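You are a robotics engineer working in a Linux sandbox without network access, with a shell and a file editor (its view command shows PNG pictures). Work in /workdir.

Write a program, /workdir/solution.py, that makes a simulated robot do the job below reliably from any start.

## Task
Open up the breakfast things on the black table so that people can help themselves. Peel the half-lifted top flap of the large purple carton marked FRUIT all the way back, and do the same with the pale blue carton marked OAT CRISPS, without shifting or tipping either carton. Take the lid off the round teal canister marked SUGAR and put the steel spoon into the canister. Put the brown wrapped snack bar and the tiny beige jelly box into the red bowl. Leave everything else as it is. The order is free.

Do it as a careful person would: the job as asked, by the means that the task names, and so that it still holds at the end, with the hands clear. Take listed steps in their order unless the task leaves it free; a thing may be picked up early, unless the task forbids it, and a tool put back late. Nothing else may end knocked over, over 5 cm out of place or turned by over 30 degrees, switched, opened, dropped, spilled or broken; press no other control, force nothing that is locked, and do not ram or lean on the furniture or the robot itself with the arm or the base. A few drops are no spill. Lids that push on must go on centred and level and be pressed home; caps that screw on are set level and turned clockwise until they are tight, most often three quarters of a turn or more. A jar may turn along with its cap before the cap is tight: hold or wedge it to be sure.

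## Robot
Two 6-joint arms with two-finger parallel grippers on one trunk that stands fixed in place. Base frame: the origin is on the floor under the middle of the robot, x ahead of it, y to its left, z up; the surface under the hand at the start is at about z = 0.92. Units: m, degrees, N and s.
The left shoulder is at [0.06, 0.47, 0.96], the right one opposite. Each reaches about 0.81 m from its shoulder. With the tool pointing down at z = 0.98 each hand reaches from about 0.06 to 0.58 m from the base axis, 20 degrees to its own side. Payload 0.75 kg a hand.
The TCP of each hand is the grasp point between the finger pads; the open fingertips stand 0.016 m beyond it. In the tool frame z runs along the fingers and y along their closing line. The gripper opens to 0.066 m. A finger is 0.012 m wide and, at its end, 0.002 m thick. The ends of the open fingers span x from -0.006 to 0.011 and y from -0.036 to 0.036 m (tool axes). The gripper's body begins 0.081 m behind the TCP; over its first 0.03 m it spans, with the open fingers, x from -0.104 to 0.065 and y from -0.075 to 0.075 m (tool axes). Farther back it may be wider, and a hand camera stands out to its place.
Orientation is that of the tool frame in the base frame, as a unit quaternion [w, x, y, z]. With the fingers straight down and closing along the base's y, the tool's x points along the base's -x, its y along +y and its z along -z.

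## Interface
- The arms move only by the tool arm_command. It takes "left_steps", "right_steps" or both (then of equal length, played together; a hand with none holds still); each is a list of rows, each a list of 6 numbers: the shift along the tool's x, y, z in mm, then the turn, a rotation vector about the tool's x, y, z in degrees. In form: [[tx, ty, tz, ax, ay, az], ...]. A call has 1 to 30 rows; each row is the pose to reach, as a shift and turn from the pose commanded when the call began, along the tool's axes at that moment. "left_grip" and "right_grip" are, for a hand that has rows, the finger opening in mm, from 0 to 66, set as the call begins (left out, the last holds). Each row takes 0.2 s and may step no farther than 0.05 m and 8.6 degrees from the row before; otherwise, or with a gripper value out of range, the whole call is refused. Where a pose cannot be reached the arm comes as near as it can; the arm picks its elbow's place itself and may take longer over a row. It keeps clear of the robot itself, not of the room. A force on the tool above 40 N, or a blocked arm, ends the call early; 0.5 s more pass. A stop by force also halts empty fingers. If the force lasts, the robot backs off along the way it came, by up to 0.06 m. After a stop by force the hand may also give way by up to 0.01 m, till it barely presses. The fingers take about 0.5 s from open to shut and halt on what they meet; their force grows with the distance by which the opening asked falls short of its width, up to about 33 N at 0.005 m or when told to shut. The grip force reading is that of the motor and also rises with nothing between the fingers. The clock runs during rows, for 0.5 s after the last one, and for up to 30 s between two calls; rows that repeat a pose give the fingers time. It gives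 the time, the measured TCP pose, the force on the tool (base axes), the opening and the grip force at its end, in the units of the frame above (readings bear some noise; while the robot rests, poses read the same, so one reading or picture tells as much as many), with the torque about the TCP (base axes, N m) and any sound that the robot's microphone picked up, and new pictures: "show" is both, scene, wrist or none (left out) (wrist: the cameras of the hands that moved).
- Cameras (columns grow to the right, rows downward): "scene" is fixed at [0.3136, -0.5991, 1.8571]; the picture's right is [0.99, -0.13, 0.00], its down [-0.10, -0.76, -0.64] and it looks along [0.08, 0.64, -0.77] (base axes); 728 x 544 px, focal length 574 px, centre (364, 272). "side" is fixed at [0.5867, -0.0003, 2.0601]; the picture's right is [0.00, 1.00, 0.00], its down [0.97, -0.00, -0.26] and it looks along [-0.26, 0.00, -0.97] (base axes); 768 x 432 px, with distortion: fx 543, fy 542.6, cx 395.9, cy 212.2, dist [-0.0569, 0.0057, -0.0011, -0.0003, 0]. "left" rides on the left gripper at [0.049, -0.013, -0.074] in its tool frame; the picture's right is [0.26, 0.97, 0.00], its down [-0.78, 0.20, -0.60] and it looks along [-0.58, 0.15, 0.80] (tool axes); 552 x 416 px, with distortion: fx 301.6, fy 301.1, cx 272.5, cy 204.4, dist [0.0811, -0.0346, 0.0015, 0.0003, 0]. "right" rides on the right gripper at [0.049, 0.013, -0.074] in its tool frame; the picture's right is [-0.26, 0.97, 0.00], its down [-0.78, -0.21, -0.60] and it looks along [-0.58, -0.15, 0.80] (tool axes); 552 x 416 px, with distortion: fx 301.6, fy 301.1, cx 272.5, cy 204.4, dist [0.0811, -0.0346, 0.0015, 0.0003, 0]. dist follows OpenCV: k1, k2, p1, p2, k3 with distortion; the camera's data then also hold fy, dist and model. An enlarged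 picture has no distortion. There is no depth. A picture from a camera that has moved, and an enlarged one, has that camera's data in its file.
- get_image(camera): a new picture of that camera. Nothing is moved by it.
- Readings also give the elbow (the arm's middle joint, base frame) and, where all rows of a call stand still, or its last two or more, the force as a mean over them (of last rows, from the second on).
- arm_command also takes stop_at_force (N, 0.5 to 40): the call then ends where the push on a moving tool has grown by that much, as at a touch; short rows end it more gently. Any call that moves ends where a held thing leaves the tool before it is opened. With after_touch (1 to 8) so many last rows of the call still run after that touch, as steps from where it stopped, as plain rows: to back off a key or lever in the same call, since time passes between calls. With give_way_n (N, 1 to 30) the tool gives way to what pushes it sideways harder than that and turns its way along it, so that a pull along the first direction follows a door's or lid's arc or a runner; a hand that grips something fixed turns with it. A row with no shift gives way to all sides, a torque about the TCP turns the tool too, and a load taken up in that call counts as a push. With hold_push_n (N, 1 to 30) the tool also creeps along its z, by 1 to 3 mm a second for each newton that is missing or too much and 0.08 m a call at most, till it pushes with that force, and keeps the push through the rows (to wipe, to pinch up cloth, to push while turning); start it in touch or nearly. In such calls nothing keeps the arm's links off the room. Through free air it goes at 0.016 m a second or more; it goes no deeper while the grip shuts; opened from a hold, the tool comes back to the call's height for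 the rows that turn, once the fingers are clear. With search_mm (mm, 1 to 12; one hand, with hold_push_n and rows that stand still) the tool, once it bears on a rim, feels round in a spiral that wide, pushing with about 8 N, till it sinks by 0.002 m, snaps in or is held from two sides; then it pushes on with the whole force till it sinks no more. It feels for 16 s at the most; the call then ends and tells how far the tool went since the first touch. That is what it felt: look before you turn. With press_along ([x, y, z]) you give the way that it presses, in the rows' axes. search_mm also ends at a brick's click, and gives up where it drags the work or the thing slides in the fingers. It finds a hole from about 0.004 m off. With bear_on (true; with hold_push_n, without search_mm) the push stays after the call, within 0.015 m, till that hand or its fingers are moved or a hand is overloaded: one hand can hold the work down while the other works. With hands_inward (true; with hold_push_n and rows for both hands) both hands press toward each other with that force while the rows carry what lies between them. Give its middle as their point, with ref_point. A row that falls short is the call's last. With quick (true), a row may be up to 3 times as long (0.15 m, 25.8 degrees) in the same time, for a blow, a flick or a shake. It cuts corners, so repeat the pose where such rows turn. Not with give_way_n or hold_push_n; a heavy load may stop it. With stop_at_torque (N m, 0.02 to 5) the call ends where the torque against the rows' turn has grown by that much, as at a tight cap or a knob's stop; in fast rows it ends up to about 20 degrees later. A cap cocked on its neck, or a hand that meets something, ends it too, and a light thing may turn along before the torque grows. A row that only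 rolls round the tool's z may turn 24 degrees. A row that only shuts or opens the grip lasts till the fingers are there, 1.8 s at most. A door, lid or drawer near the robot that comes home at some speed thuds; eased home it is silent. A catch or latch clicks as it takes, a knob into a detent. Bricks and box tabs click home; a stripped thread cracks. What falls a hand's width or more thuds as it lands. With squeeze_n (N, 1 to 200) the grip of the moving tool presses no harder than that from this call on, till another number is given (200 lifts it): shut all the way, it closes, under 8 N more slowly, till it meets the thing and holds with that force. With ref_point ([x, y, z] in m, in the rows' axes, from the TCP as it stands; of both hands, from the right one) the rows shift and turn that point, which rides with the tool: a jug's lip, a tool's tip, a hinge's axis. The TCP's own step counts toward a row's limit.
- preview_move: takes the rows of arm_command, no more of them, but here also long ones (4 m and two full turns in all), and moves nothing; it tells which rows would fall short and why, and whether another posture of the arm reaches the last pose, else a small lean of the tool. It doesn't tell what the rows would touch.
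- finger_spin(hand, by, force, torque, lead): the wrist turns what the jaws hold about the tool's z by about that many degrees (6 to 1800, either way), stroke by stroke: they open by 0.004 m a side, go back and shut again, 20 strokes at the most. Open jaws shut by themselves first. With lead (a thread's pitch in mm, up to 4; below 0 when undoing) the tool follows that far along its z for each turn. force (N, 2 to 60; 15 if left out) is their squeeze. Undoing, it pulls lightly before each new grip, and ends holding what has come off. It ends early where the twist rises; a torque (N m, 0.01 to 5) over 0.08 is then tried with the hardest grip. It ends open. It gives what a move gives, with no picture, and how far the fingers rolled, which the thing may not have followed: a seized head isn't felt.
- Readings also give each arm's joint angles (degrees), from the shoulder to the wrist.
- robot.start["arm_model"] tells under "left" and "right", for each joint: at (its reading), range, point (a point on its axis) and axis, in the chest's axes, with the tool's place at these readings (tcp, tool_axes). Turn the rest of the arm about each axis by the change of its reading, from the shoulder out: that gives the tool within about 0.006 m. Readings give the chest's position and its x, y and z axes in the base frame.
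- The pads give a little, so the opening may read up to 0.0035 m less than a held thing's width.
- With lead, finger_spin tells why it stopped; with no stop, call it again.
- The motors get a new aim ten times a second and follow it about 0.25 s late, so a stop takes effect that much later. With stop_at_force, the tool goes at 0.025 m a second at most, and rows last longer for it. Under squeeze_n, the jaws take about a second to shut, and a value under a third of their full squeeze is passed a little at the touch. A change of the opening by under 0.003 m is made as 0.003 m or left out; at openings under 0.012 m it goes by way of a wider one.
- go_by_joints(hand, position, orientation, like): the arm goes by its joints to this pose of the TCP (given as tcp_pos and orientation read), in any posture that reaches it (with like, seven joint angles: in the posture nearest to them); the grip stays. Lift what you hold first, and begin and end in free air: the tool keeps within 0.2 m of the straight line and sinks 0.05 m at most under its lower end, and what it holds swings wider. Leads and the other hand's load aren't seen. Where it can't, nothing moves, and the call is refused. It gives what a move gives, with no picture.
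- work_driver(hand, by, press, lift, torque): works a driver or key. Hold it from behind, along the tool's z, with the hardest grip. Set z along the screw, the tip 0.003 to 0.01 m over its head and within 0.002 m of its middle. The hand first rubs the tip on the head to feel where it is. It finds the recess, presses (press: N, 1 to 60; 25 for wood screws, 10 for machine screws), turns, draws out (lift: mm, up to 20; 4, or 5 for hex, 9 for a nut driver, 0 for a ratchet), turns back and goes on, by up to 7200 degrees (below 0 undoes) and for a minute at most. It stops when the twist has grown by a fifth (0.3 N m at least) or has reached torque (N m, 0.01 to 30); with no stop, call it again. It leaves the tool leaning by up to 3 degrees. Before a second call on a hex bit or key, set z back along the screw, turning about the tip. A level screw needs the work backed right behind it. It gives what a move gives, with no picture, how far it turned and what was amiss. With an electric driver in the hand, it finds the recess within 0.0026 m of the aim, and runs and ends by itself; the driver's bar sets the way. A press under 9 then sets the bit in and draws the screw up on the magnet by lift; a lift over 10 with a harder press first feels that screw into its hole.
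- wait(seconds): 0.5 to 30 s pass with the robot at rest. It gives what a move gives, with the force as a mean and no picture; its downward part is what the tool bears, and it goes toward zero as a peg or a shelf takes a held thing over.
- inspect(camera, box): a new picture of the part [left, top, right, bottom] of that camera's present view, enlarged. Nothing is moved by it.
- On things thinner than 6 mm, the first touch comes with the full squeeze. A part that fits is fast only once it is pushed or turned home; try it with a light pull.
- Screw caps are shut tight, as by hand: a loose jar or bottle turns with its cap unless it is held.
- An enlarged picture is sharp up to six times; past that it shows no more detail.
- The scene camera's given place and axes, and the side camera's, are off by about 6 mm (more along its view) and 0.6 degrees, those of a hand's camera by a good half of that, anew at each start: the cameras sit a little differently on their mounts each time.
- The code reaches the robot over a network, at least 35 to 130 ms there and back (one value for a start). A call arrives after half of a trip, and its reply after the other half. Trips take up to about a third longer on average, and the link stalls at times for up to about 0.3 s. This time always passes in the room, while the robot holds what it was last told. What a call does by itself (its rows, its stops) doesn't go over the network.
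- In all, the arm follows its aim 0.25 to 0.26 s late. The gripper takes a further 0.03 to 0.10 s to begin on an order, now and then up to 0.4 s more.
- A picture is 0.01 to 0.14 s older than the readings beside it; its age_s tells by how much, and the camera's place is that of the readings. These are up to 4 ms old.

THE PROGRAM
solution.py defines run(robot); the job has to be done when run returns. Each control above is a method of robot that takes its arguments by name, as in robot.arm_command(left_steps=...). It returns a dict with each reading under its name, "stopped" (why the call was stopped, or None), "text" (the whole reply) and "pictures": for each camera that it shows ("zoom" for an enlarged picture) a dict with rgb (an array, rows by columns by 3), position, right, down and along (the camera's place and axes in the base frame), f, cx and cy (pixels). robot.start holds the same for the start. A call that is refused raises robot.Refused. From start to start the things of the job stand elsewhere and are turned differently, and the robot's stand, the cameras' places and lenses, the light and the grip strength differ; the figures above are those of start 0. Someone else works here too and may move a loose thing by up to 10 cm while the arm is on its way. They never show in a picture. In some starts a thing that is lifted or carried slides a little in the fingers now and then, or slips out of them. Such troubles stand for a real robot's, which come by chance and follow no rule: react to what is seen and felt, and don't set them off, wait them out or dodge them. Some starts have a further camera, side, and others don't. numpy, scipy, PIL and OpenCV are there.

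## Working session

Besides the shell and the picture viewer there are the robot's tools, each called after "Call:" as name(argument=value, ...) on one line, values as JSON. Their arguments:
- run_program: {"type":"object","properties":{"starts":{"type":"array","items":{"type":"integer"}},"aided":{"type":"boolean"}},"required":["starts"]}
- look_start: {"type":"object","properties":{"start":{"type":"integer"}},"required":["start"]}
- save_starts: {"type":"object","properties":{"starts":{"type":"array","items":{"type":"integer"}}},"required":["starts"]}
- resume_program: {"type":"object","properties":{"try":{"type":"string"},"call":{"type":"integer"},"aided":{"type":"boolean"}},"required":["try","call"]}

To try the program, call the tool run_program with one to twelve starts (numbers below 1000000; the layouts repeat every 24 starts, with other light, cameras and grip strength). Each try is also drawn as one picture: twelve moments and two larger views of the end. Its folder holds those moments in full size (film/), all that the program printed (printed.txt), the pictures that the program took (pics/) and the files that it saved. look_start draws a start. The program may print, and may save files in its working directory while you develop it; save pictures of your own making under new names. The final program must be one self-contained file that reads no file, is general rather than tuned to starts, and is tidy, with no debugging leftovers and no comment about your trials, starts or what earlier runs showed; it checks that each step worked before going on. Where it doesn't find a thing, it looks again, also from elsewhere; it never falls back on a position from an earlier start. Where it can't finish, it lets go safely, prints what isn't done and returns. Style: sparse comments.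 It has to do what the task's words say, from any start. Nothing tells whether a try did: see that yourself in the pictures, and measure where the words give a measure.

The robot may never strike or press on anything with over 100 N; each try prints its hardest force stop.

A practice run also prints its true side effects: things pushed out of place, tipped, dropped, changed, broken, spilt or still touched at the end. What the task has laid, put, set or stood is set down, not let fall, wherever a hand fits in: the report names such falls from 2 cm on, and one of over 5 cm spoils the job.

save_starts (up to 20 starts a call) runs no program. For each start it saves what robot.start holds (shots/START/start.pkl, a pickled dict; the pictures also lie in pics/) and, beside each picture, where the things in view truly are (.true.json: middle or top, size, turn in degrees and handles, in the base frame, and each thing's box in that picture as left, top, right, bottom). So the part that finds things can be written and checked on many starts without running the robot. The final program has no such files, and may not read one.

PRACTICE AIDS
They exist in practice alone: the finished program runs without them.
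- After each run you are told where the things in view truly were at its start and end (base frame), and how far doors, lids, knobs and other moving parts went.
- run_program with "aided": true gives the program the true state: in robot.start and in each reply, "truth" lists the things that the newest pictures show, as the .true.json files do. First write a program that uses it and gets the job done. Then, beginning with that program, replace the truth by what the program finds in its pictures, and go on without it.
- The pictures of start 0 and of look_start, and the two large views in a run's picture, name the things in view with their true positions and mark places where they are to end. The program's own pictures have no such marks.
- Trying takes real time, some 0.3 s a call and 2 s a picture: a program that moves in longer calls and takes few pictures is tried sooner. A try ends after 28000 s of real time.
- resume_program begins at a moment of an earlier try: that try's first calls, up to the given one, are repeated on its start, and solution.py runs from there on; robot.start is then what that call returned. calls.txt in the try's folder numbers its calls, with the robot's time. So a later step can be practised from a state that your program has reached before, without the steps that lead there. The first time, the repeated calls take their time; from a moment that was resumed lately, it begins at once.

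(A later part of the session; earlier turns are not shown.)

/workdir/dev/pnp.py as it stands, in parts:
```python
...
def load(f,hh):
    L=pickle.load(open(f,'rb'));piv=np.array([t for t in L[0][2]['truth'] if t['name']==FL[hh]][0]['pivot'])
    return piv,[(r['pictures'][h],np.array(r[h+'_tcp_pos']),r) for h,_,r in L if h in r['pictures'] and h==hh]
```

```bash
cd /workdir && ls -la . src dev && cat src/a_head.py src/b_things.py
```

```text
.:
total 44
drwxr-xr-x  9 agent agent 4096 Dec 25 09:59 .
drwxr-xr-x 22 root  root  4096 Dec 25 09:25 ..
drwxr-xr-x  2 agent agent 4096 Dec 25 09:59 dev
drwxr-xr-x  2 agent agent 4096 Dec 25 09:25 pics
drwxr-xr-x  8 agent agent 4096 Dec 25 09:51 runs
drwxr-xr-x 26 agent agent 4096 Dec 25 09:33 shots
-rw-r--r--  1 agent agent 2731 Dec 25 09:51 solution.py
drwxr-xr-x  2 agent agent 4096 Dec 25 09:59 src
drwxr-xr-x  3 agent agent 4096 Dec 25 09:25 start0
drwxr-xr-x  2 agent agent 4096 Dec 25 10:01 view

dev:
total 1040
drwxr-xr-x 2 agent agent   4096 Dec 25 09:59 .
drwxr-xr-x 9 agent agent   4096 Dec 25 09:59 ..
-rw-r--r-- 1 agent agent    268 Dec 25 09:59 build.py
-rw-r--r-- 1 agent agent    839 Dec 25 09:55 data.py
-rw-r--r-- 1 agent agent   2057 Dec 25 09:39 e1.py
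-rw-r--r-- 1 agent agent    933 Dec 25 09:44 e2.py
-rw-r--r-- 1 agent agent    770 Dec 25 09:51 e3.py
-rw-r--r-- 1 agent agent    963 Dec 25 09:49 ik.py
-rw-r--r-- 1 agent agent    543 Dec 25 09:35 kin.py
-rw-r--r-- 1 agent agent   1961 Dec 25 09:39 lib0.py
-rw-r--r-- 1 agent agent    752 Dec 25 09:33 mont.py
-rw-r--r-- 1 agent agent   2467 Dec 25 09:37 ov.py
-rw-r--r-- 1 agent agent   3234 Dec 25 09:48 pnp.py
-rw-r--r-- 1 agent agent  16017 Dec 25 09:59 sol.py
-rw-r--r-- 1 agent agent   1028 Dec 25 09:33 survey.py
-rw-r--r-- 1 agent agent   1512 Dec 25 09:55 t.py
-rw-r--r-- 1 agent agent   1509 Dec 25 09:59 t_fixed.py
-rw-r--r-- 1 agent agent 538748 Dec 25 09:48 tex_left.npy
-rw-r--r-- 1 agent agent 442064 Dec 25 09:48 tex_right.npy

src:
total 32
drwxr-xr-x 2 agent agent 4096 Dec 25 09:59 .
drwxr-xr-x 9 agent agent 4096 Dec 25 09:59 ..
-rw-r--r-- 1 agent agent 1598 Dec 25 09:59 a_head.py
-rw-r--r-- 1 agent agent 3104 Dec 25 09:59 b_things.py
-rw-r--r-- 1 agent agent 5460 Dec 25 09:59 c_view.py
-rw-r--r-- 1 agent agent 5855 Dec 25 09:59 d_find.py
"""Open two cartons and the sugar canister, put the spoon in it, fill the red bowl."""
from dataclasses import dataclass, field, replace
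from itertools import product

import cv2
import numpy as np
from scipy import ndimage
from scipy.optimize import least_squares
from scipy.spatial.transform import Rotation

DEG = np.pi / 180
UP = np.array([0, 0, 1.0])
TABLE = 0.92

# Sizes of the things; the cartons stand with their long side along y, hinged on the far side.
CARTONS = {'fruit': (0.053, 0.235, 0.191), 'oat': (0.049, 0.186, 0.198)}
FLAP_AJAR, FLAP_OPEN, FLAP_TAB = 40 * DEG, 170 * DEG, 0.014
CAN_RADIUS, CAN_HEIGHT, CAN_FLOOR = 0.053, 0.135, 0.003
LID_RADIUS, LID_SKIRT, KNOB_HEIGHT, KNOB_RADIUS = 0.056, 0.014, 0.038, 0.0105
BOWL_RADIUS, BOWL_HEIGHT = 0.073, 0.051
BAR, JELLY = (0.125, 0.034, 0.021), (0.054, 0.029, 0.050)
SPOON_LENGTH = 0.189


def rot(axis, angle):
    c, s = np.cos(angle), np.sin(angle)
    i, j = (axis + 1) % 3, (axis + 2) % 3
    m = np.eye(3)
    m[i, i], m[i, j], m[j, i], m[j, j] = c, -s, s, c
    return m


def turn(vector):
    return Rotation.from_rotvec(vector).as_matrix()


def turn_vector(matrix):
    return Rotation.from_matrix(matrix).as_rotvec()


def norm(v):
    return np.linalg.norm(v, axis=-1)


def wrap(angle, period=2 * np.pi):
    return (angle + period / 2) % period - period / 2


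def ring(radius, z, n=32):
    a = np.linspace(0, 2 * np.pi, n, endpoint=False)
    return np.c_[radius * np.cos(a), radius * np.sin(a), np.full(n, z)]


def block(dx, dy, dz):
    return np.array(list(product((-dx / 2, dx / 2), (-dy / 2, dy / 2), (0, dz))))


@dataclass
class Thing:
    """A thing with the middle of its foot at pos."""
    name: str
    pos: np.ndarray
    yaw: float = 0.0
    size: tuple = ()
    flap: float = FLAP_AJAR
    covered: bool = True
    quality: float = 0.0

    def world(self, points):
        return np.asarray(points) @ rot(2, self.yaw).T + self.pos

    def flap_edges(self):
        """Hinge, free edge and edge of the tuck tab, each as its two ends."""
        width, length, height = self.size
        c, s = np.cos(self.flap), np.sin(self.flap)
        hinge = np.array([[width / 2, -length / 2, height], [width / 2, length / 2, height]])
        edge = hinge + width * np.array([-c, 0, s])
        return hinge, edge, (edge - FLAP_TAB * np.array([s, 0, c])) * [1, 0.96, 1]

    def outline(self):
        if self.name in CARTONS:
            return np.vstack([block(*self.size), *self.flap_edges()])
        if self.name == 'canister':
            top = [lid_outline() + UP * (CAN_HEIGHT - LID_SKIRT)] * self.covered
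            return np.vstack([ring(CAN_RADIUS, 0), ring(CAN_RADIUS, CAN_HEIGHT), *top])
        if self.name == 'lid':
            return lid_outline()
        if self.name == 'bowl':
            return np.vstack([ring(0.036, 0), ring(0.06, 0.025), ring(BOWL_RADIUS, BOWL_HEIGHT)])
        if self.name == 'bar':
            return np.vstack([block(BAR[0] - 0.024, *BAR[1:]), block(*BAR[:2], 0) + UP * BAR[2] / 2])
        return block(*self.size)

    def parts(self):
        """Convex parts as (points, colour, sign): a sign of -1 takes a part out again."""
        if self.name == 'canister' and not self.covered:
            return [(self.outline(), 'teal', 1), (ring(CAN_RADIUS, CAN_HEIGHT), 'teal', -1)]
        if self.name == 'lid':
            knob = [ring(r, KNOB_HEIGHT + z, 16) for r, z in ((0.007, -0.005), (KNOB_RADIUS, 0), (0.007, 0.005))]
            return [(self.outline(), 'teal', 1), (np.vstack(knob), 'wood', 3)]
        if self.name == 'spoon':
            scoop = ring(1, 0, 16) * [0.03, 0.0185, 0] + [0.064, 0, 0.009]
            stem = [[x, s * w, z] for x, w, z in ((-0.094, 0.005, 0.003), (0.034, 0.003, 0.012)) for s in (-1, 1)]
            return [(scoop, 'steel', 1), (np.array(stem), 'steel', 2)]
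        return [(self.outline(), COLOUR[self.name], 1)]


def lid_outline():
    return np.vstack([ring(LID_RADIUS, 0), ring(LID_RADIUS, LID_SKIRT), ring(0.04, LID_SKIRT + 0.007)])


COLOUR = {'fruit': 'purple', 'oat': 'pale blue', 'canister': 'teal', 'lid': 'teal', 'bowl': 'red',
          'bar': 'brown', 'jelly': 'beige', 'spoon': 'steel'}
SIZES = {**CARTONS, 'bar': [BAR], 'jelly': JELLY, 'spoon': (SPOON_LENGTH, 0.039, 0.018)}
SIZES['bar'] = BAR
# Hue range in degrees, saturation range, and least brightness as a multiple of the table's.
COLOURS = {'purple': (245, 300, 0.17, 1, 0.5), 'pale blue': (165, 225, 0.1, 0.38, 1.1),
           'teal': (165, 200, 0.38, 1, 0.6), 'red': (-15, 11, 0.3, 1, 0.9), 'brown': (12, 42, 0.28, 1, 0.7),
           'wood': (15, 50, 0.27, 1, 0.8), 'beige': (12, 55, 0.1, 0.42, 1.5)}
WORK_AREA = np.array([[0.24, -0.56], [0.78, 0.52]])
```

```bash
cd /workdir && cat src/c_view.py src/d_find.py
```

```text
class View:
    """A picture without distortion, with its camera and its colour classes."""

    def __init__(self, picture):
        self.origin = np.array(picture['position'], float)
        self.axes = np.array([picture['right'], picture['down'], picture['along']], float)
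        self.focal = np.array([picture['f'], picture.get('fy', picture['f'])])
        self.centre = np.array([picture['cx'], picture['cy']])
        rgb = np.asarray(picture['rgb'], np.float32)
        self.shape = rgb.shape[:2]
        self.hidden = np.zeros(self.shape, bool)
        if picture.get('dist') is not None:
            k = np.vstack([np.c_[np.diag(self.focal), self.centre], UP])
            maps = cv2.initUndistortRectifyMap(k, np.array(picture['dist'], float), None, k, self.shape[::-1], cv2.CV_32FC1)
            self.hidden = cv2.remap(np.ones(self.shape, np.float32), *maps, cv2.INTER_LINEAR) < 0.99
            rgb = cv2.remap(rgb, *maps, cv2.INTER_LINEAR, borderMode=cv2.BORDER_REPLICATE)
        self.rgb = rgb
        self.masks = {}

    def depth(self, points):
        return (points - self.origin) @ self.axes[2]

    def project(self, points):
        q = (points - self.origin) @ self.axes.T
        return np.clip(q[..., :2] / np.maximum(q[..., 2:], 0.01) * self.focal + self.centre, -9000, 9000)

    def on_plane(self, pixel, z):
        ray = np.append((np.asarray(pixel) - self.centre) / self.focal, 1) @ self.axes
        return self.origin + ray * (z - self.origin[2]) / min(ray[2], -1e-3)

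    def sample(self, image, pixels, outside=0):
        u, v = (np.atleast_2d(pixels[..., k]).astype(np.float32) for k in (0, 1))
        return cv2.remap(np.float32(image), u, v, cv2.INTER_LINEAR, borderValue=(outside,) * 3)

    def hull(self, points):
        return cv2.convexHull(np.int32(self.project(points) * 16))[:, 0]

    def region(self, points, grow=0.0):
        """Mask of the convex hull of the points, grown by a length in metres."""
        mask = np.zeros(self.shape, np.uint8)
        depth = self.depth(points)
        if depth.max() > 0.02:
            hull = self.hull(points)
            cv2.fillConvexPoly(mask, hull, 1, shift=4)
            if grow:
                width = 2 * grow * self.focal[0] / max(depth.mean(), 0.1)
                cv2.polylines(mask, [hull], True, 1, int(width) + 1, shift=4)
        return mask > 0

    def total(self, image, points):
        hull = self.hull(points)
        low = np.clip(hull.min(0) // 16, 0, self.shape[::-1])
        high = np.clip(hull.max(0) // 16 + 2, 0, self.shape[::-1])
        if (high <= low).any():
            return 0.0
        mask = np.zeros((high - low)[::-1], np.uint8)
        cv2.fillConvexPoly(mask, np.int32(hull - low * 16), 1, shift=4)
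        return float((image[low[1]:high[1], low[0]:high[0]] * mask).sum())

    def hide_balls(self, centres, radii):
        mask = self.hidden.astype(np.uint8)
        for pixel, depth, radius in zip(self.project(centres), self.depth(centres), radii):
            if depth > 0.03:
                cv2.circle(mask, tuple(np.int32(pixel)), int(radius * self.focal[0] / depth), 1, -1)
        self.hidden = mask > 0

    def classify(self):
        """Balance the colours on the table top and sort the pixels into classes."""
        smooth = cv2.GaussianBlur(self.rgb, (0, 0), 0.8)
        top = self.region(block(0.55, 0.9, 0) + [0.575, -0.1, TABLE]) & ~self.hidden
        pixels = smooth[top]
        pixels = pixels[(np.ptp(pixels, axis=1) < 0.25 * pixels.max(1)) & (pixels.max(1) < 125)]
        grey = np.median(pixels, 0) if len(pixels) > 3000 else np.array([68, 65, 61.0])
        self.balanced = np.float32(smooth / grey * grey.mean() / np.clip(grey.mean(), 55, 75))
        hue, sat, val = cv2.split(cv2.cvtColor(self.balanced, cv2.COLOR_RGB2HSV))
        for name, (h0, h1, s0, s1, v0) in COLOURS.items():
            self.masks[name] = ((hue - h0) % 360 < h1 - h0) & (sat > s0) & (sat <= s1) & (val > v0)
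        self.masks['white'] = (sat < 0.2) & (val > 2.4)
        self.masks['beige'] |= self.masks['white'] & ~self.masks['pale blue']
        self.masks['bare'] = (sat * np.minimum(val, 1) < 0.13) & (val < 2.1)

    def contrast(self):
        """How far each pixel departs from its surroundings, where 1 is a clear departure."""
        pixels_per_m = self.focal[0] / norm(self.on_plane(self.centre * [1, 0.8], TABLE) - self.origin)
        size = int(np.clip(0.04 * pixels_per_m, 9, 75)) | 1
        around = cv2.medianBlur(np.uint8(np.clip(self.balanced * 60, 0, 255)), size) / np.float32(60)
        change = np.log((self.balanced + 0.3) / (around + 0.3))
        light = change.mean(2)
        return np.maximum(light / 0.2, -light / 0.35) + norm(change - light[..., None]) / 0.12

    def evidence(self, colour):
        """Per pixel: +1 for a thing of this colour, -1 against it."""
        if colour == 'steel':
            if 'steel' not in self.masks:
                self.masks['steel'] = np.minimum(self.contrast(), 1) * 2 - 1
            return self.masks['steel']
        weight = np.where(self.masks['bare'], -1, -0.3).astype(np.float32)
        if colour in ('purple', 'pale blue'):
            weight[self.masks['beige'] | self.masks['wood']] = 0.3
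        if colour == 'pale blue':
            weight[self.masks['purple'] | self.masks['teal']] = -0.6
        if colour == 'beige':
            weight[self.masks['red']] = -1
        weight[self.masks[colour]] = 1
        return weight


def climb(score, start, steps, levels=5):
    """Pattern search for a maximum."""
    x, steps = np.array(start, float), np.diag(steps)
    best = score(x)
    for _ in range(levels):
        for _ in range(20):
            before = best
            for step in (*steps, *-steps):
                value = score(x + step)
                if value > best:
                    x, best = x + step, value
            if best == before:
                break
        steps = steps / 2
    return x, best


class Search:
    """Fits the silhouette of one thing in one view; other known things count as hidden."""

    def __init__(self, view, thing, others=()):
        self.view, self.thing, self.parts = view, thing, thing.parts()
        self.hidden = view.hidden.copy()
        for other in others:
            self.hidden |= view.region(other.world(other.outline()), 0.007)
        self.weights = {colour: view.evidence(colour) * ~self.hidden for _, colour, _ in self.parts}
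        self.turns = thing.name in ('bar', 'jelly', 'spoon')

    def at(self, x):
        return replace(self.thing, pos=np.array([x[0], x[1], self.thing.pos[2]]), yaw=x[2] if self.turns else 0.0)

    def score(self, x):
        thing = self.at(x)
        return sum(sign * self.view.total(self.weights[colour], thing.world(points))
                   for points, colour, sign in self.parts)

    def refine(self, pos, yaw, levels=5):
        n = 3 if self.turns else 2
        return climb(self.score, [pos[0], pos[1], yaw][:n], [0.008, 0.008, 0.12][:n], levels)

    def judge(self, x):
        """The thing at x, with a quality from how well it fills its silhouette and how little spills over."""
        view, thing = self.view, self.at(x)
        colour = COLOUR[thing.name]
        inside, wider, area = np.zeros(view.shape, bool), np.zeros(view.shape, bool), 0
        for points, part_colour, sign in self.parts:
            if part_colour == colour:
                points = thing.world(points)
                region = view.region(points)
                inside = inside | region if sign > 0 else inside & ~region
                wider |= view.region(points, 0.012)
                area += np.sign(sign) * cv2.contourArea(view.hull(points)) / 256
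        core = np.any([view.region(thing.world(points), 0.004) for points, _, _ in self.parts], axis=0)
        seen, rim = inside & ~self.hidden, wider & ~core & ~self.hidden
        if seen.sum() < 25 or rim.sum() < 10:
            return thing
        weight = self.weights[colour]
        fill = np.clip(weight[seen] * 0.8 + 0.4, 0, 1).mean()
        spill = np.clip(weight[rim] * 1.4 - 0.4, 0, 1).mean()
        thing.quality = (fill - spill) * min(1, seen.sum() / max(area, 1) / 0.7) ** 0.5
        return thing

    def seeds(self):
        view, thing = self.view, self.thing
        if thing.name == 'spoon':
            return self.spoon_seeds()
        mask = (self.weights[COLOUR[thing.name]] > 0.9).astype(np.uint8)
        mask = cv2.morphologyEx(cv2.morphologyEx(mask, cv2.MORPH_OPEN, np.ones((2, 2))), cv2.MORPH_CLOSE, np.ones((5, 5)))
        _, _, stats, middles = cv2.connectedComponentsWithStats(mask)
        height = thing.pos[2] + thing.outline()[:, 2].max() / 2
        found = []
        for k in 1 + np.argsort(-stats[1:, cv2.CC_STAT_AREA]):
            pos = view.on_plane(middles[k], height)
            area = stats[k, cv2.CC_STAT_AREA] * (view.depth(pos) / view.focal[0]) ** 2
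            if area > 2.5e-4 and in_work_area(pos, 0.05):
                found.append(pos)
        return [(pos, yaw * DEG) for pos in found[:6] for yaw in ((0, 45, 90, 135) if self.turns else (0,))]

    def spoon_seeds(self, cell=0.002):
        """Matched filter on the table plane: contrast along the spoon and none beside it."""
        (x0, y0), (x1, y1) = WORK_AREA + [[-0.1], [0.1]]
        y, x = np.meshgrid(np.arange(y0, y1, cell), np.arange(x0, x1, cell))
        plane = np.stack([x, y, np.full_like(x, TABLE + 0.007)], -1)
        flat = self.view.sample(self.weights['steel'], self.view.project(plane)) * (self.view.depth(plane) > 0.02)
        found = []
        for yaw in np.arange(0, 360, 6) * DEG:
            kernel = np.zeros((121, 121), np.float32)
            for points, _, sign in self.parts:
                mask = np.zeros(kernel.shape, np.uint8)
                hull = cv2.convexHull(np.int32(((points @ rot(2, yaw).T)[:, 1::-1] / cell + 60) * 16))
                kernel += sign * cv2.fillConvexPoly(mask, hull, 1, shift=4)
            gap = ndimage.distance_transform_edt(kernel == 0)
            beside = (gap > 2) & (gap < 7)
            response = cv2.filter2D(flat, -1, kernel / kernel.sum() - beside / np.float32(beside.sum()))
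            response[~in_work_area(plane)] = -9
            k = np.unravel_index(response.argmax(), response.shape)
            found.append((response[k], plane[k], yaw))
        return [seed[1:] for seed in sorted(found, key=lambda seed: -seed[0])[:8]]

    def best(self, near=None):
        """The best fit, within a distance of the thing's last place if one is given."""
        def allowed(pos):
            return in_work_area(pos) and (near is None or norm(pos[:2] - self.thing.pos[:2]) < near)

        seeds = self.seeds() + [(self.thing.pos, self.thing.yaw)] * (near is not None)
        fits = [self.refine(pos, yaw, 2) for pos, yaw in seeds]
        distinct = []
        for x, _ in sorted(fits, key=lambda fit: -fit[1]):
            if allowed(x) and all(norm(x[:2] - other[:2]) > 0.03 for other in distinct):
                distinct.append(x)
        things = [self.judge(self.refine(x, x[-1])[0]) for x in distinct[:5]]
        return max(things, key=lambda thing: thing.quality, default=None)


def in_work_area(pos, margin=0.0):
    return ((pos[..., :2] > WORK_AREA[0] - margin) & (pos[..., :2] < WORK_AREA[1] + margin)).all(-1)
```

```bash
cd /workdir && cat dev/ik.py dev/lib0.py dev/t_fixed.py dev/build.py dev/data.py dev/mont.py
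```

```text
import numpy as np
from scipy.spatial.transform import Rotation as Rot
UPPER, FORE, HAND = .3059, .300, .1998
def rot(axis, a):
    c, s = np.cos(a), np.sin(a)
    i, j = (axis+1) % 3, (axis+2) % 3
    R = np.eye(3); R[i, i] = R[j, j] = c; R[i, j] = -s; R[j, i] = s
    return R
def fk(S, q):
    W = rot(2, q[0]); A = W @ rot(1, q[1]); B = W @ rot(1, q[1]+q[2])
    R = B @ rot(2, q[3]) @ rot(1, q[4]) @ rot(2, q[5])
    e = S + UPPER*A[:, 2]; w = e + FORE*B[:, 2]
    return w + HAND*R[:, 2], R, e, w
def ik(S, p, R, near=None):
    v = p - HAND*R[:, 2] - S; d = np.linalg.norm(v)
    if d > UPPER+FORE: return None
    q0 = np.arctan2(v[1], v[0])
    q2 = np.arccos((d*d-UPPER**2-FORE**2)/(2*UPPER*FORE))
    q1 = np.arctan2(np.hypot(*v[:2]), v[2]) - np.arctan2(FORE*np.sin(q2), UPPER+FORE*np.cos(q2))
    M = (rot(2, q0) @ rot(1, q1+q2)).T @ R
    return np.array([q0, q1, q2, np.arctan2(M[1, 2], M[0, 2]), np.arccos(M[2, 2]), np.arctan2(M[2, 1], -M[2, 0])])
import numpy as np, pickle
from scipy.spatial.transform import Rotation as Rot
np.set_printoptions(precision=4,suppress=True)
def quat_R(q): return Rot.from_quat([q[1],q[2],q[3],q[0]]).as_matrix()
def tool(az,pitch,roll=0):
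    return (Rot.from_euler('z',az,degrees=True)*Rot.from_euler('y',90+pitch,degrees=True)*Rot.from_euler('z',roll,degrees=True)).as_matrix()
LOG=[]
def T(r,n):
    for t in r.get('truth',[]):
        if t['name']==n: return t
class Arm:
    def __init__(s,robot,h):
        s.robot=robot;s.h=h;s.r=robot.start;s.cmd=s.pose()
    def pose(s): return np.array(s.r[s.h+'_tcp_pos']),quat_R(s.r[s.h+'_orientation'])
    def move(s,p,R=None,grip=None,step=25,hold=2,**kw):
        p0,R0=s.cmd;p=np.array(p,float);R=R0 if R is None else R;h=s.h
        rv=Rot.from_matrix(R0.T@R).as_rotvec(degrees=True);d=R0.T@(p-p0)*1000
        n=int(max(np.linalg.norm(d)/step,np.linalg.norm(rv)/7,0))+1
        rows=[list(np.r_[d,rv]*(k+1)/n) for k in range(n)]
        rows+= [rows[-1]]*hold
        if grip is not None: kw[h+'_grip']=grip
        r=s.r=s.robot.arm_command(**{h+'_steps':rows},**kw)
        s.cmd=(p,R)
        s.e=np.array(r[h+'_tcp_pos'])-p
        if r['stopped']: s.cmd=s.pose();print('STOP',r['stopped'])
        LOG.append((h,(p,R),r))
        return r
    def settle(s,p,R=None,n=2,**kw):
        show=kw.pop('show','none')
        s.move(p,R,**kw)
        for k in range(n):
            s.move(s.cmd[0]+(np.array(p)-s.pose()[0]),hold=1,show=show if k==n-1 else 'none')
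        print('settle',p,np.round((s.pose()[0]-p)*1000,1))
        return s.r
def zoom(robot,cam,P,half):
    c=robot.start['pictures'][cam];Q=(np.array(P)-c['position'])@np.array([c['right'],c['down'],c['along']]).T
    u,v=c['f']*Q[0]/Q[2]+c['cx'],c['f']*Q[1]/Q[2]+c['cy']
    H,W=c['rgb'].shape[:2]
    r=robot.inspect(camera=cam,box=[int(max(0,u-half*4/3)),int(max(0,v-half)),int(min(W,u+half*4/3)),int(min(H,v+half))]);LOG.append(('zoom',None,r));return r
import sys,time; sys.path.insert(0,'dev')
from sol import *
from data import *
from mont import mont
TN={'fruit':'pastry box','oat':'oat cereal box','canister':'canister','bowl':'bowl','bar':'snack bar','jelly':'jelly box','spoon':'spoon','lid':'lid'}
def show(v,things):
    im=np.uint8(v.rgb).copy();im[v.hidden]=im[v.hidden]//2+np.uint8([0,0,60])
    for t in things:
        for p,_,_ in t.parts(): cv2.polylines(im,[v.hull(t.world(p))],True,(0,255,0),1,shift=4)
    return im
def err(t,th):
    T=th[TN[t.name]];e=(t.pos[:2]-T['centre'][:2])*1000
    dy=wrap(t.yaw/DEG-T['yaw'],360 if t.name=='spoon' else 180) if t.name in('bar','jelly','spoon') else 0
    return e,dy
if __name__=='__main__':
  R={};ims=[];t0=time.time()
  for s in range(24):
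    d,th=shot(s)
    for cam in('scene','side'):
        v=View(d['pictures'][cam]);v.classify();known=[]
        for n in('canister','bowl','fruit','oat','bar','jelly','spoon'):
            t=Search(v,Thing(n,np.array([0,0,TABLE]),size=SIZES.get(n,())),known).best()
            if t is None: print(s,cam,n,'none');continue
            e,dy=err(t,th);bad=norm(e)>30 or abs(dy)>15
            if bad: print(s,cam,n,'q%.2f'%t.quality,e.round(),round(dy))
            else: R.setdefault(n,[]).append((t.quality,norm(e),abs(dy)))
            if t.quality>.3: known.append(t)
        cv2.imwrite(f'view/f_{s}_{cam}.png',show(v,known)[...,::-1])
  for n,r in R.items(): print(n,len(r),*np.percentile(r,[0,10,50,90,100],axis=0).T.round(2))
  print(time.time()-t0)
import glob,sys
src=''.join(open(f).read() for f in sorted(glob.glob('/workdir/src/*.py')))
open('/workdir/dev/sol.py','w').write(src)
if len(sys.argv)>1:
    open('/workdir/solution.py','w').write(src+''.join('\n'+open(f).read() for f in sys.argv[1:] if f!='final'))
import pickle, json, os, numpy as np
def shot(s):
    d=pickle.load(open(f'/workdir/shots/{s}/start.pkl','rb'));th={}
    for c in ['scene','side','left','right']:
        f=f'/workdir/shots/{s}/pics/000_{c}.true.json'
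        if os.path.exists(f):
            for t in json.load(open(f))['things']: th.setdefault(t['name'],t)
    return d,fill(th)
def fill(th):
    for n,f,dx,sz in(('pastry box','pastry box flap',.0265,[.235,.053,.191]),('oat cereal box','oat cereal box flap',.0245,[.186,.049,.198])):
        if n not in th and f in th:
            p=th[f]['pivot'];th[n]=dict(name=n,centre=[p[0]-dx,p[1],.92+sz[2]/2],size=sz,yaw=-90)
    if 'lid' not in th and 'canister' in th:
        c=th['canister']['centre'];th['lid']=dict(name='lid',centre=[c[0],c[1],1.063],size=[.112,.112,.044],foot_top_z=[1.041,1.085],yaw=0)
    return th
import sys
from PIL import Image, ImageDraw
def mont(files,out,cols=3,scale=1.0,labels=None):
    ims=[Image.open(f).convert('RGB') if isinstance(f,str) else Image.fromarray(f) for f in files]
    w=int(max(i.width for i in ims)*scale);h=int(max(i.height for i in ims)*scale)
    rows=(len(ims)+cols-1)//cols
    M=Image.new('RGB',(w*cols,h*rows))
    for k,i in enumerate(ims):
        i=i.resize((int(i.width*scale),int(i.height*scale)),Image.LANCZOS)
        ImageDraw.Draw(i).text((3,3),str(labels[k]) if labels else (files[k][-28:] if isinstance(files[k],str) else str(k)),fill=(255,255,0))
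        M.paste(i,((k%cols)*w,(k//cols)*h))
    M.save(out)
if __name__=='__main__':
    mont(sys.argv[4:],sys.argv[1],int(sys.argv[2]),float(sys.argv[3]))
```

```bash
cd /workdir && ls start0/pics runs/* | head -80 && cat shots/0/pics/000_scene.true.json | head -c 5000 && python3 -c "
import pickle
d=pickle.load(open('shots/0/start.pkl','rb'))
print(d.keys()); print(d['arm_model']); print({k:v for k,v in d['pictures']['left'].items() if k!='rgb'})"
```

```text
runs/003_start0:
calls.txt
film
film.png
log.pkl
pics
printed.txt
solution.py

runs/004_start0:
calls.txt
film
film.png
log.pkl
pics
printed.txt
solution.py

runs/005_start0:
calls.txt
film
film.png
log.pkl
pics
printed.txt
solution.py

runs/005_start21:
calls.txt
film
film.png
log.pkl
pics
printed.txt
solution.py

runs/005_start7:
calls.txt
film
film.png
log.pkl
pics
printed.txt
solution.py

runs/006_start2:
calls.txt
film
film.png
log.pkl
pics
printed.txt
solution.py

start0/pics:
000_left.json
000_left.png
000_right.json
000_right.png
000_scene.json
000_scene.png
000_side.json
000_side.png
{"time_s": 0.0, "things": [{"name": "pastry box flap", "centre": [0.552, 0.208, 1.13], "handles": [[0.536, 0.208, 1.144]], "moves": "turns", "axis": [0.0, 1.0, 0.0], "pivot": [0.577, 0.208, 1.111], "now": 39.6, "shut_open": [0.0, 170.0], "box": [408, 139, 456, 232]}, {"name": "oat cereal box flap", "centre": [0.552, -0.042, 1.135], "handles": [[0.538, -0.042, 1.149]], "moves": "turns", "axis": [0.0, 1.0, 0.0], "pivot": [0.574, -0.042, 1.118], "now": 39.8, "shut_open": [0.0, 170.0], "box": [439, 236, 491, 335]}, {"name": "canister", "centre": [0.386, 0.162, 0.987], "size": [0.106, 0.106, 0.135], "yaw": 76.0, "tilt": 0, "foot_top_z": [0.92, 1.055], "box": [319, 249, 373, 300]}, {"name": "spoon", "centre": [0.343, 0.324, 0.929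], "size": [0.189, 0.039, 0.018], "yaw": 164.0, "tilt": 0, "foot_top_z": [0.92, 0.938], "handles": [[0.368, 0.317, 0.928]], "box": [278, 215, 323, 228]}, {"name": "snack bar", "centre": [0.341, -0.225, 0.931], "size": [0.125, 0.034, 0.021], "yaw": 60.0, "tilt": 0, "foot_top_z": [0.92, 0.941], "box": [324, 425, 370, 501]}, {"name": "bowl", "centre": [0.364, -0.055, 0.946], "size": [0.148, 0.144, 0.051], "yaw": 172.0, "tilt": 0, "foot_top_z": [0.92, 0.971], "box": [306, 323, 392, 397]}, {"name": "jelly box", "centre": [0.565, -0.3, 0.945], "size": [0.054, 0.029, 0.05], "yaw": -176.0, "tilt": 0, "foot_top_z": [0.92, 0.97], "box": [474, 467, 518, 503]}, {"name": "lid", "centre": [0.386, 0.162, 1.063], "size": [0.112, 0.112, 0.044], "yaw": 76.0, "tilt": 0, "foot_top_z": [1.041, 1.085], "handles": [[0.386, 0.162, 1.08]], "box": [317, 215, 375, 262]}, {"name": "sponge", "centre": [0.57, -0.495, 0.936], "corners": [[0.603, -0.538, 0.923], [0.597, -0.448, 0.923], [0.537, -0.452, 0.923], [0.543, -0.542, 0.937]], "top_z": 0.952}, {"name": "pastry pack", "centre": [0.539, 0.262, 0.994], "size": [0.1, 0.02, 0.14], "yaw": -90.0, "tilt": 0, "foot_top_z": [0.924, 1.064], "box": [410, 175, 424, 211]}, {"name": "raisin box", "centre": [0.347, -0.788, 0.987], "size": [0.098, 0.036, 0.135], "yaw": 0.0, "tilt": 0, "foot_top_z": [0.92, 1.055]}, {"name": "pastry pack", "centre": [0.561, 0.262, 0.994], "size": [0.1, 0.02, 0.14], "yaw": -90.0, "tilt": 0, "foot_top_z": [0.924, 1.064], "box": [416, 176, 427, 216]}, {"name": "camera power brick", "centre": [0.595, 0.385, 0.935], "size": [0.05, 0.118, 0.03], "yaw": -90.0, "tilt": 0, "foot_top_z": [0.92, 0.95], "box": [394, 181, 453, 204]}, {"name": "pastry box", "centre": [0.55, 0.208, 1.015], "size": [0.235, 0.053, 0.191], "yaw": -90.0, "tilt": 0,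 "foot_top_z": [0.92, 1.111], "box": [399, 152, 456, 301]}, {"name": "shortbread box", "centre": [0.583, -0.675, 0.957], "size": [0.15, 0.045, 0.075], "yaw": -87.0, "tilt": 0, "foot_top_z": [0.92, 0.995]}, {"name": "can of soup", "centre": [0.478, -0.79, 0.975], "size": [0.075, 0.075, 0.11], "yaw": -70.0, "tilt": 0, "foot_top_z": [0.92, 1.03]}]}dict_keys(['stopped', 'text', 'time_s', 'left_tcp_pos', 'left_orientation', 'left_force', 'left_torque', 'left_opening', 'left_grasp_force', 'left_joint angles', 'left_elbow', 'right_tcp_pos', 'right_orientation', 'right_force', 'right_torque', 'right_opening', 'right_grasp_force', 'right_joint angles', 'right_elbow', 'chest position', 'chest axes', 'pictures', 'arm_model'])
{'left': {'at': [-0.04, -19.22, 0.0, 90.82, -0.01, 108.87, -0.13], 'range': [[-175.0, 175.0], [-104.0, 70.0], [0.0, 0.0], [2.0, 178.0], [-175.0, 175.0], [-105.0, 126.0], [-175.0, 175.0]], 'point': [[0.06, 0.47, -0.048], [0.06, 0.47, 0.0], [0.06, 0.47, 0.0], [0.0175, 0.47, 0.3029], [0.2073, 0.4701, 0.366], [0.3022, 0.4702, 0.3976], [0.3013, 0.4702, 0.2928]], 'axis': [[0.0, 0.0, -1.0], [-0.0007, 1.0, 0.0], [0.0, 0.0, 0.0], [-0.0007, 1.0, 0.0], [-0.9489, -0.0007, -0.3156], [-0.0007, 1.0, 0.0001], [0.0082, -0.0001, 1.0]], 'slides': [False, False, False, False, False, False, False], 'tcp': [0.3006, 0.4702, 0.1978], 'tool_axes': [[-1.0, 0.0008, 0.0074], [0.0008, 1.0, 0.0001], [-0.0074, 0.0001, -1.0]]}, 'right': {'at': [0.0, -19.21, 0.0, 90.71, -0.13, 108.88, 0.13], 'range': [[-175.0, 175.0], [-104.0, 70.0], [0.0, 0.0], [2.0, 178.0], [-175.0, 175.0], [-105.0, 126.0], [-175.0, 175.0]], 'point': [[0.06, -0.47, -0.0481], [0.06, -0.47, 0.0], [0.06, -0.47, 0.0], [0.0175, -0.47, 0.3029], [0.2072, -0.47, 0.3664], [0.302, -0.47, 0.3981], [0.3013, -0.4702, 0.2934]], 'axis': [[0.0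, 0.0, 1.0], [0.0001, 1.0, 0.0], [0.0, 0.0, 0.0], [0.0001, 1.0, 0.0], [0.9483, -0.0001, 0.3174], [0.0008, 1.0, -0.0021], [-0.0064, -0.0021, -1.0]], 'slides': [False, False, False, False, False, False, False], 'tcp': [0.3008, -0.4704, 0.1984], 'tool_axes': [[-1.0, 0.0038, 0.0056], [0.0038, 1.0, -0.0021], [-0.0056, -0.0021, -1.0]]}}
{'position': array([0.2527, 0.4573, 1.2322]), 'right': array([-0.2551,  0.9669,  0.0031]), 'down': array([0.7804, 0.204 , 0.5911]), 'along': array([ 0.5708,  0.1531, -0.8067]), 'f': 301.6, 'cx': 272.5, 'cy': 204.4, 'fy': 301.1, 'dist': array([ 0.0811, -0.0346,  0.0015,  0.0003,  0.    ]), 'model': 'radial', 'age_s': 0.099}
```

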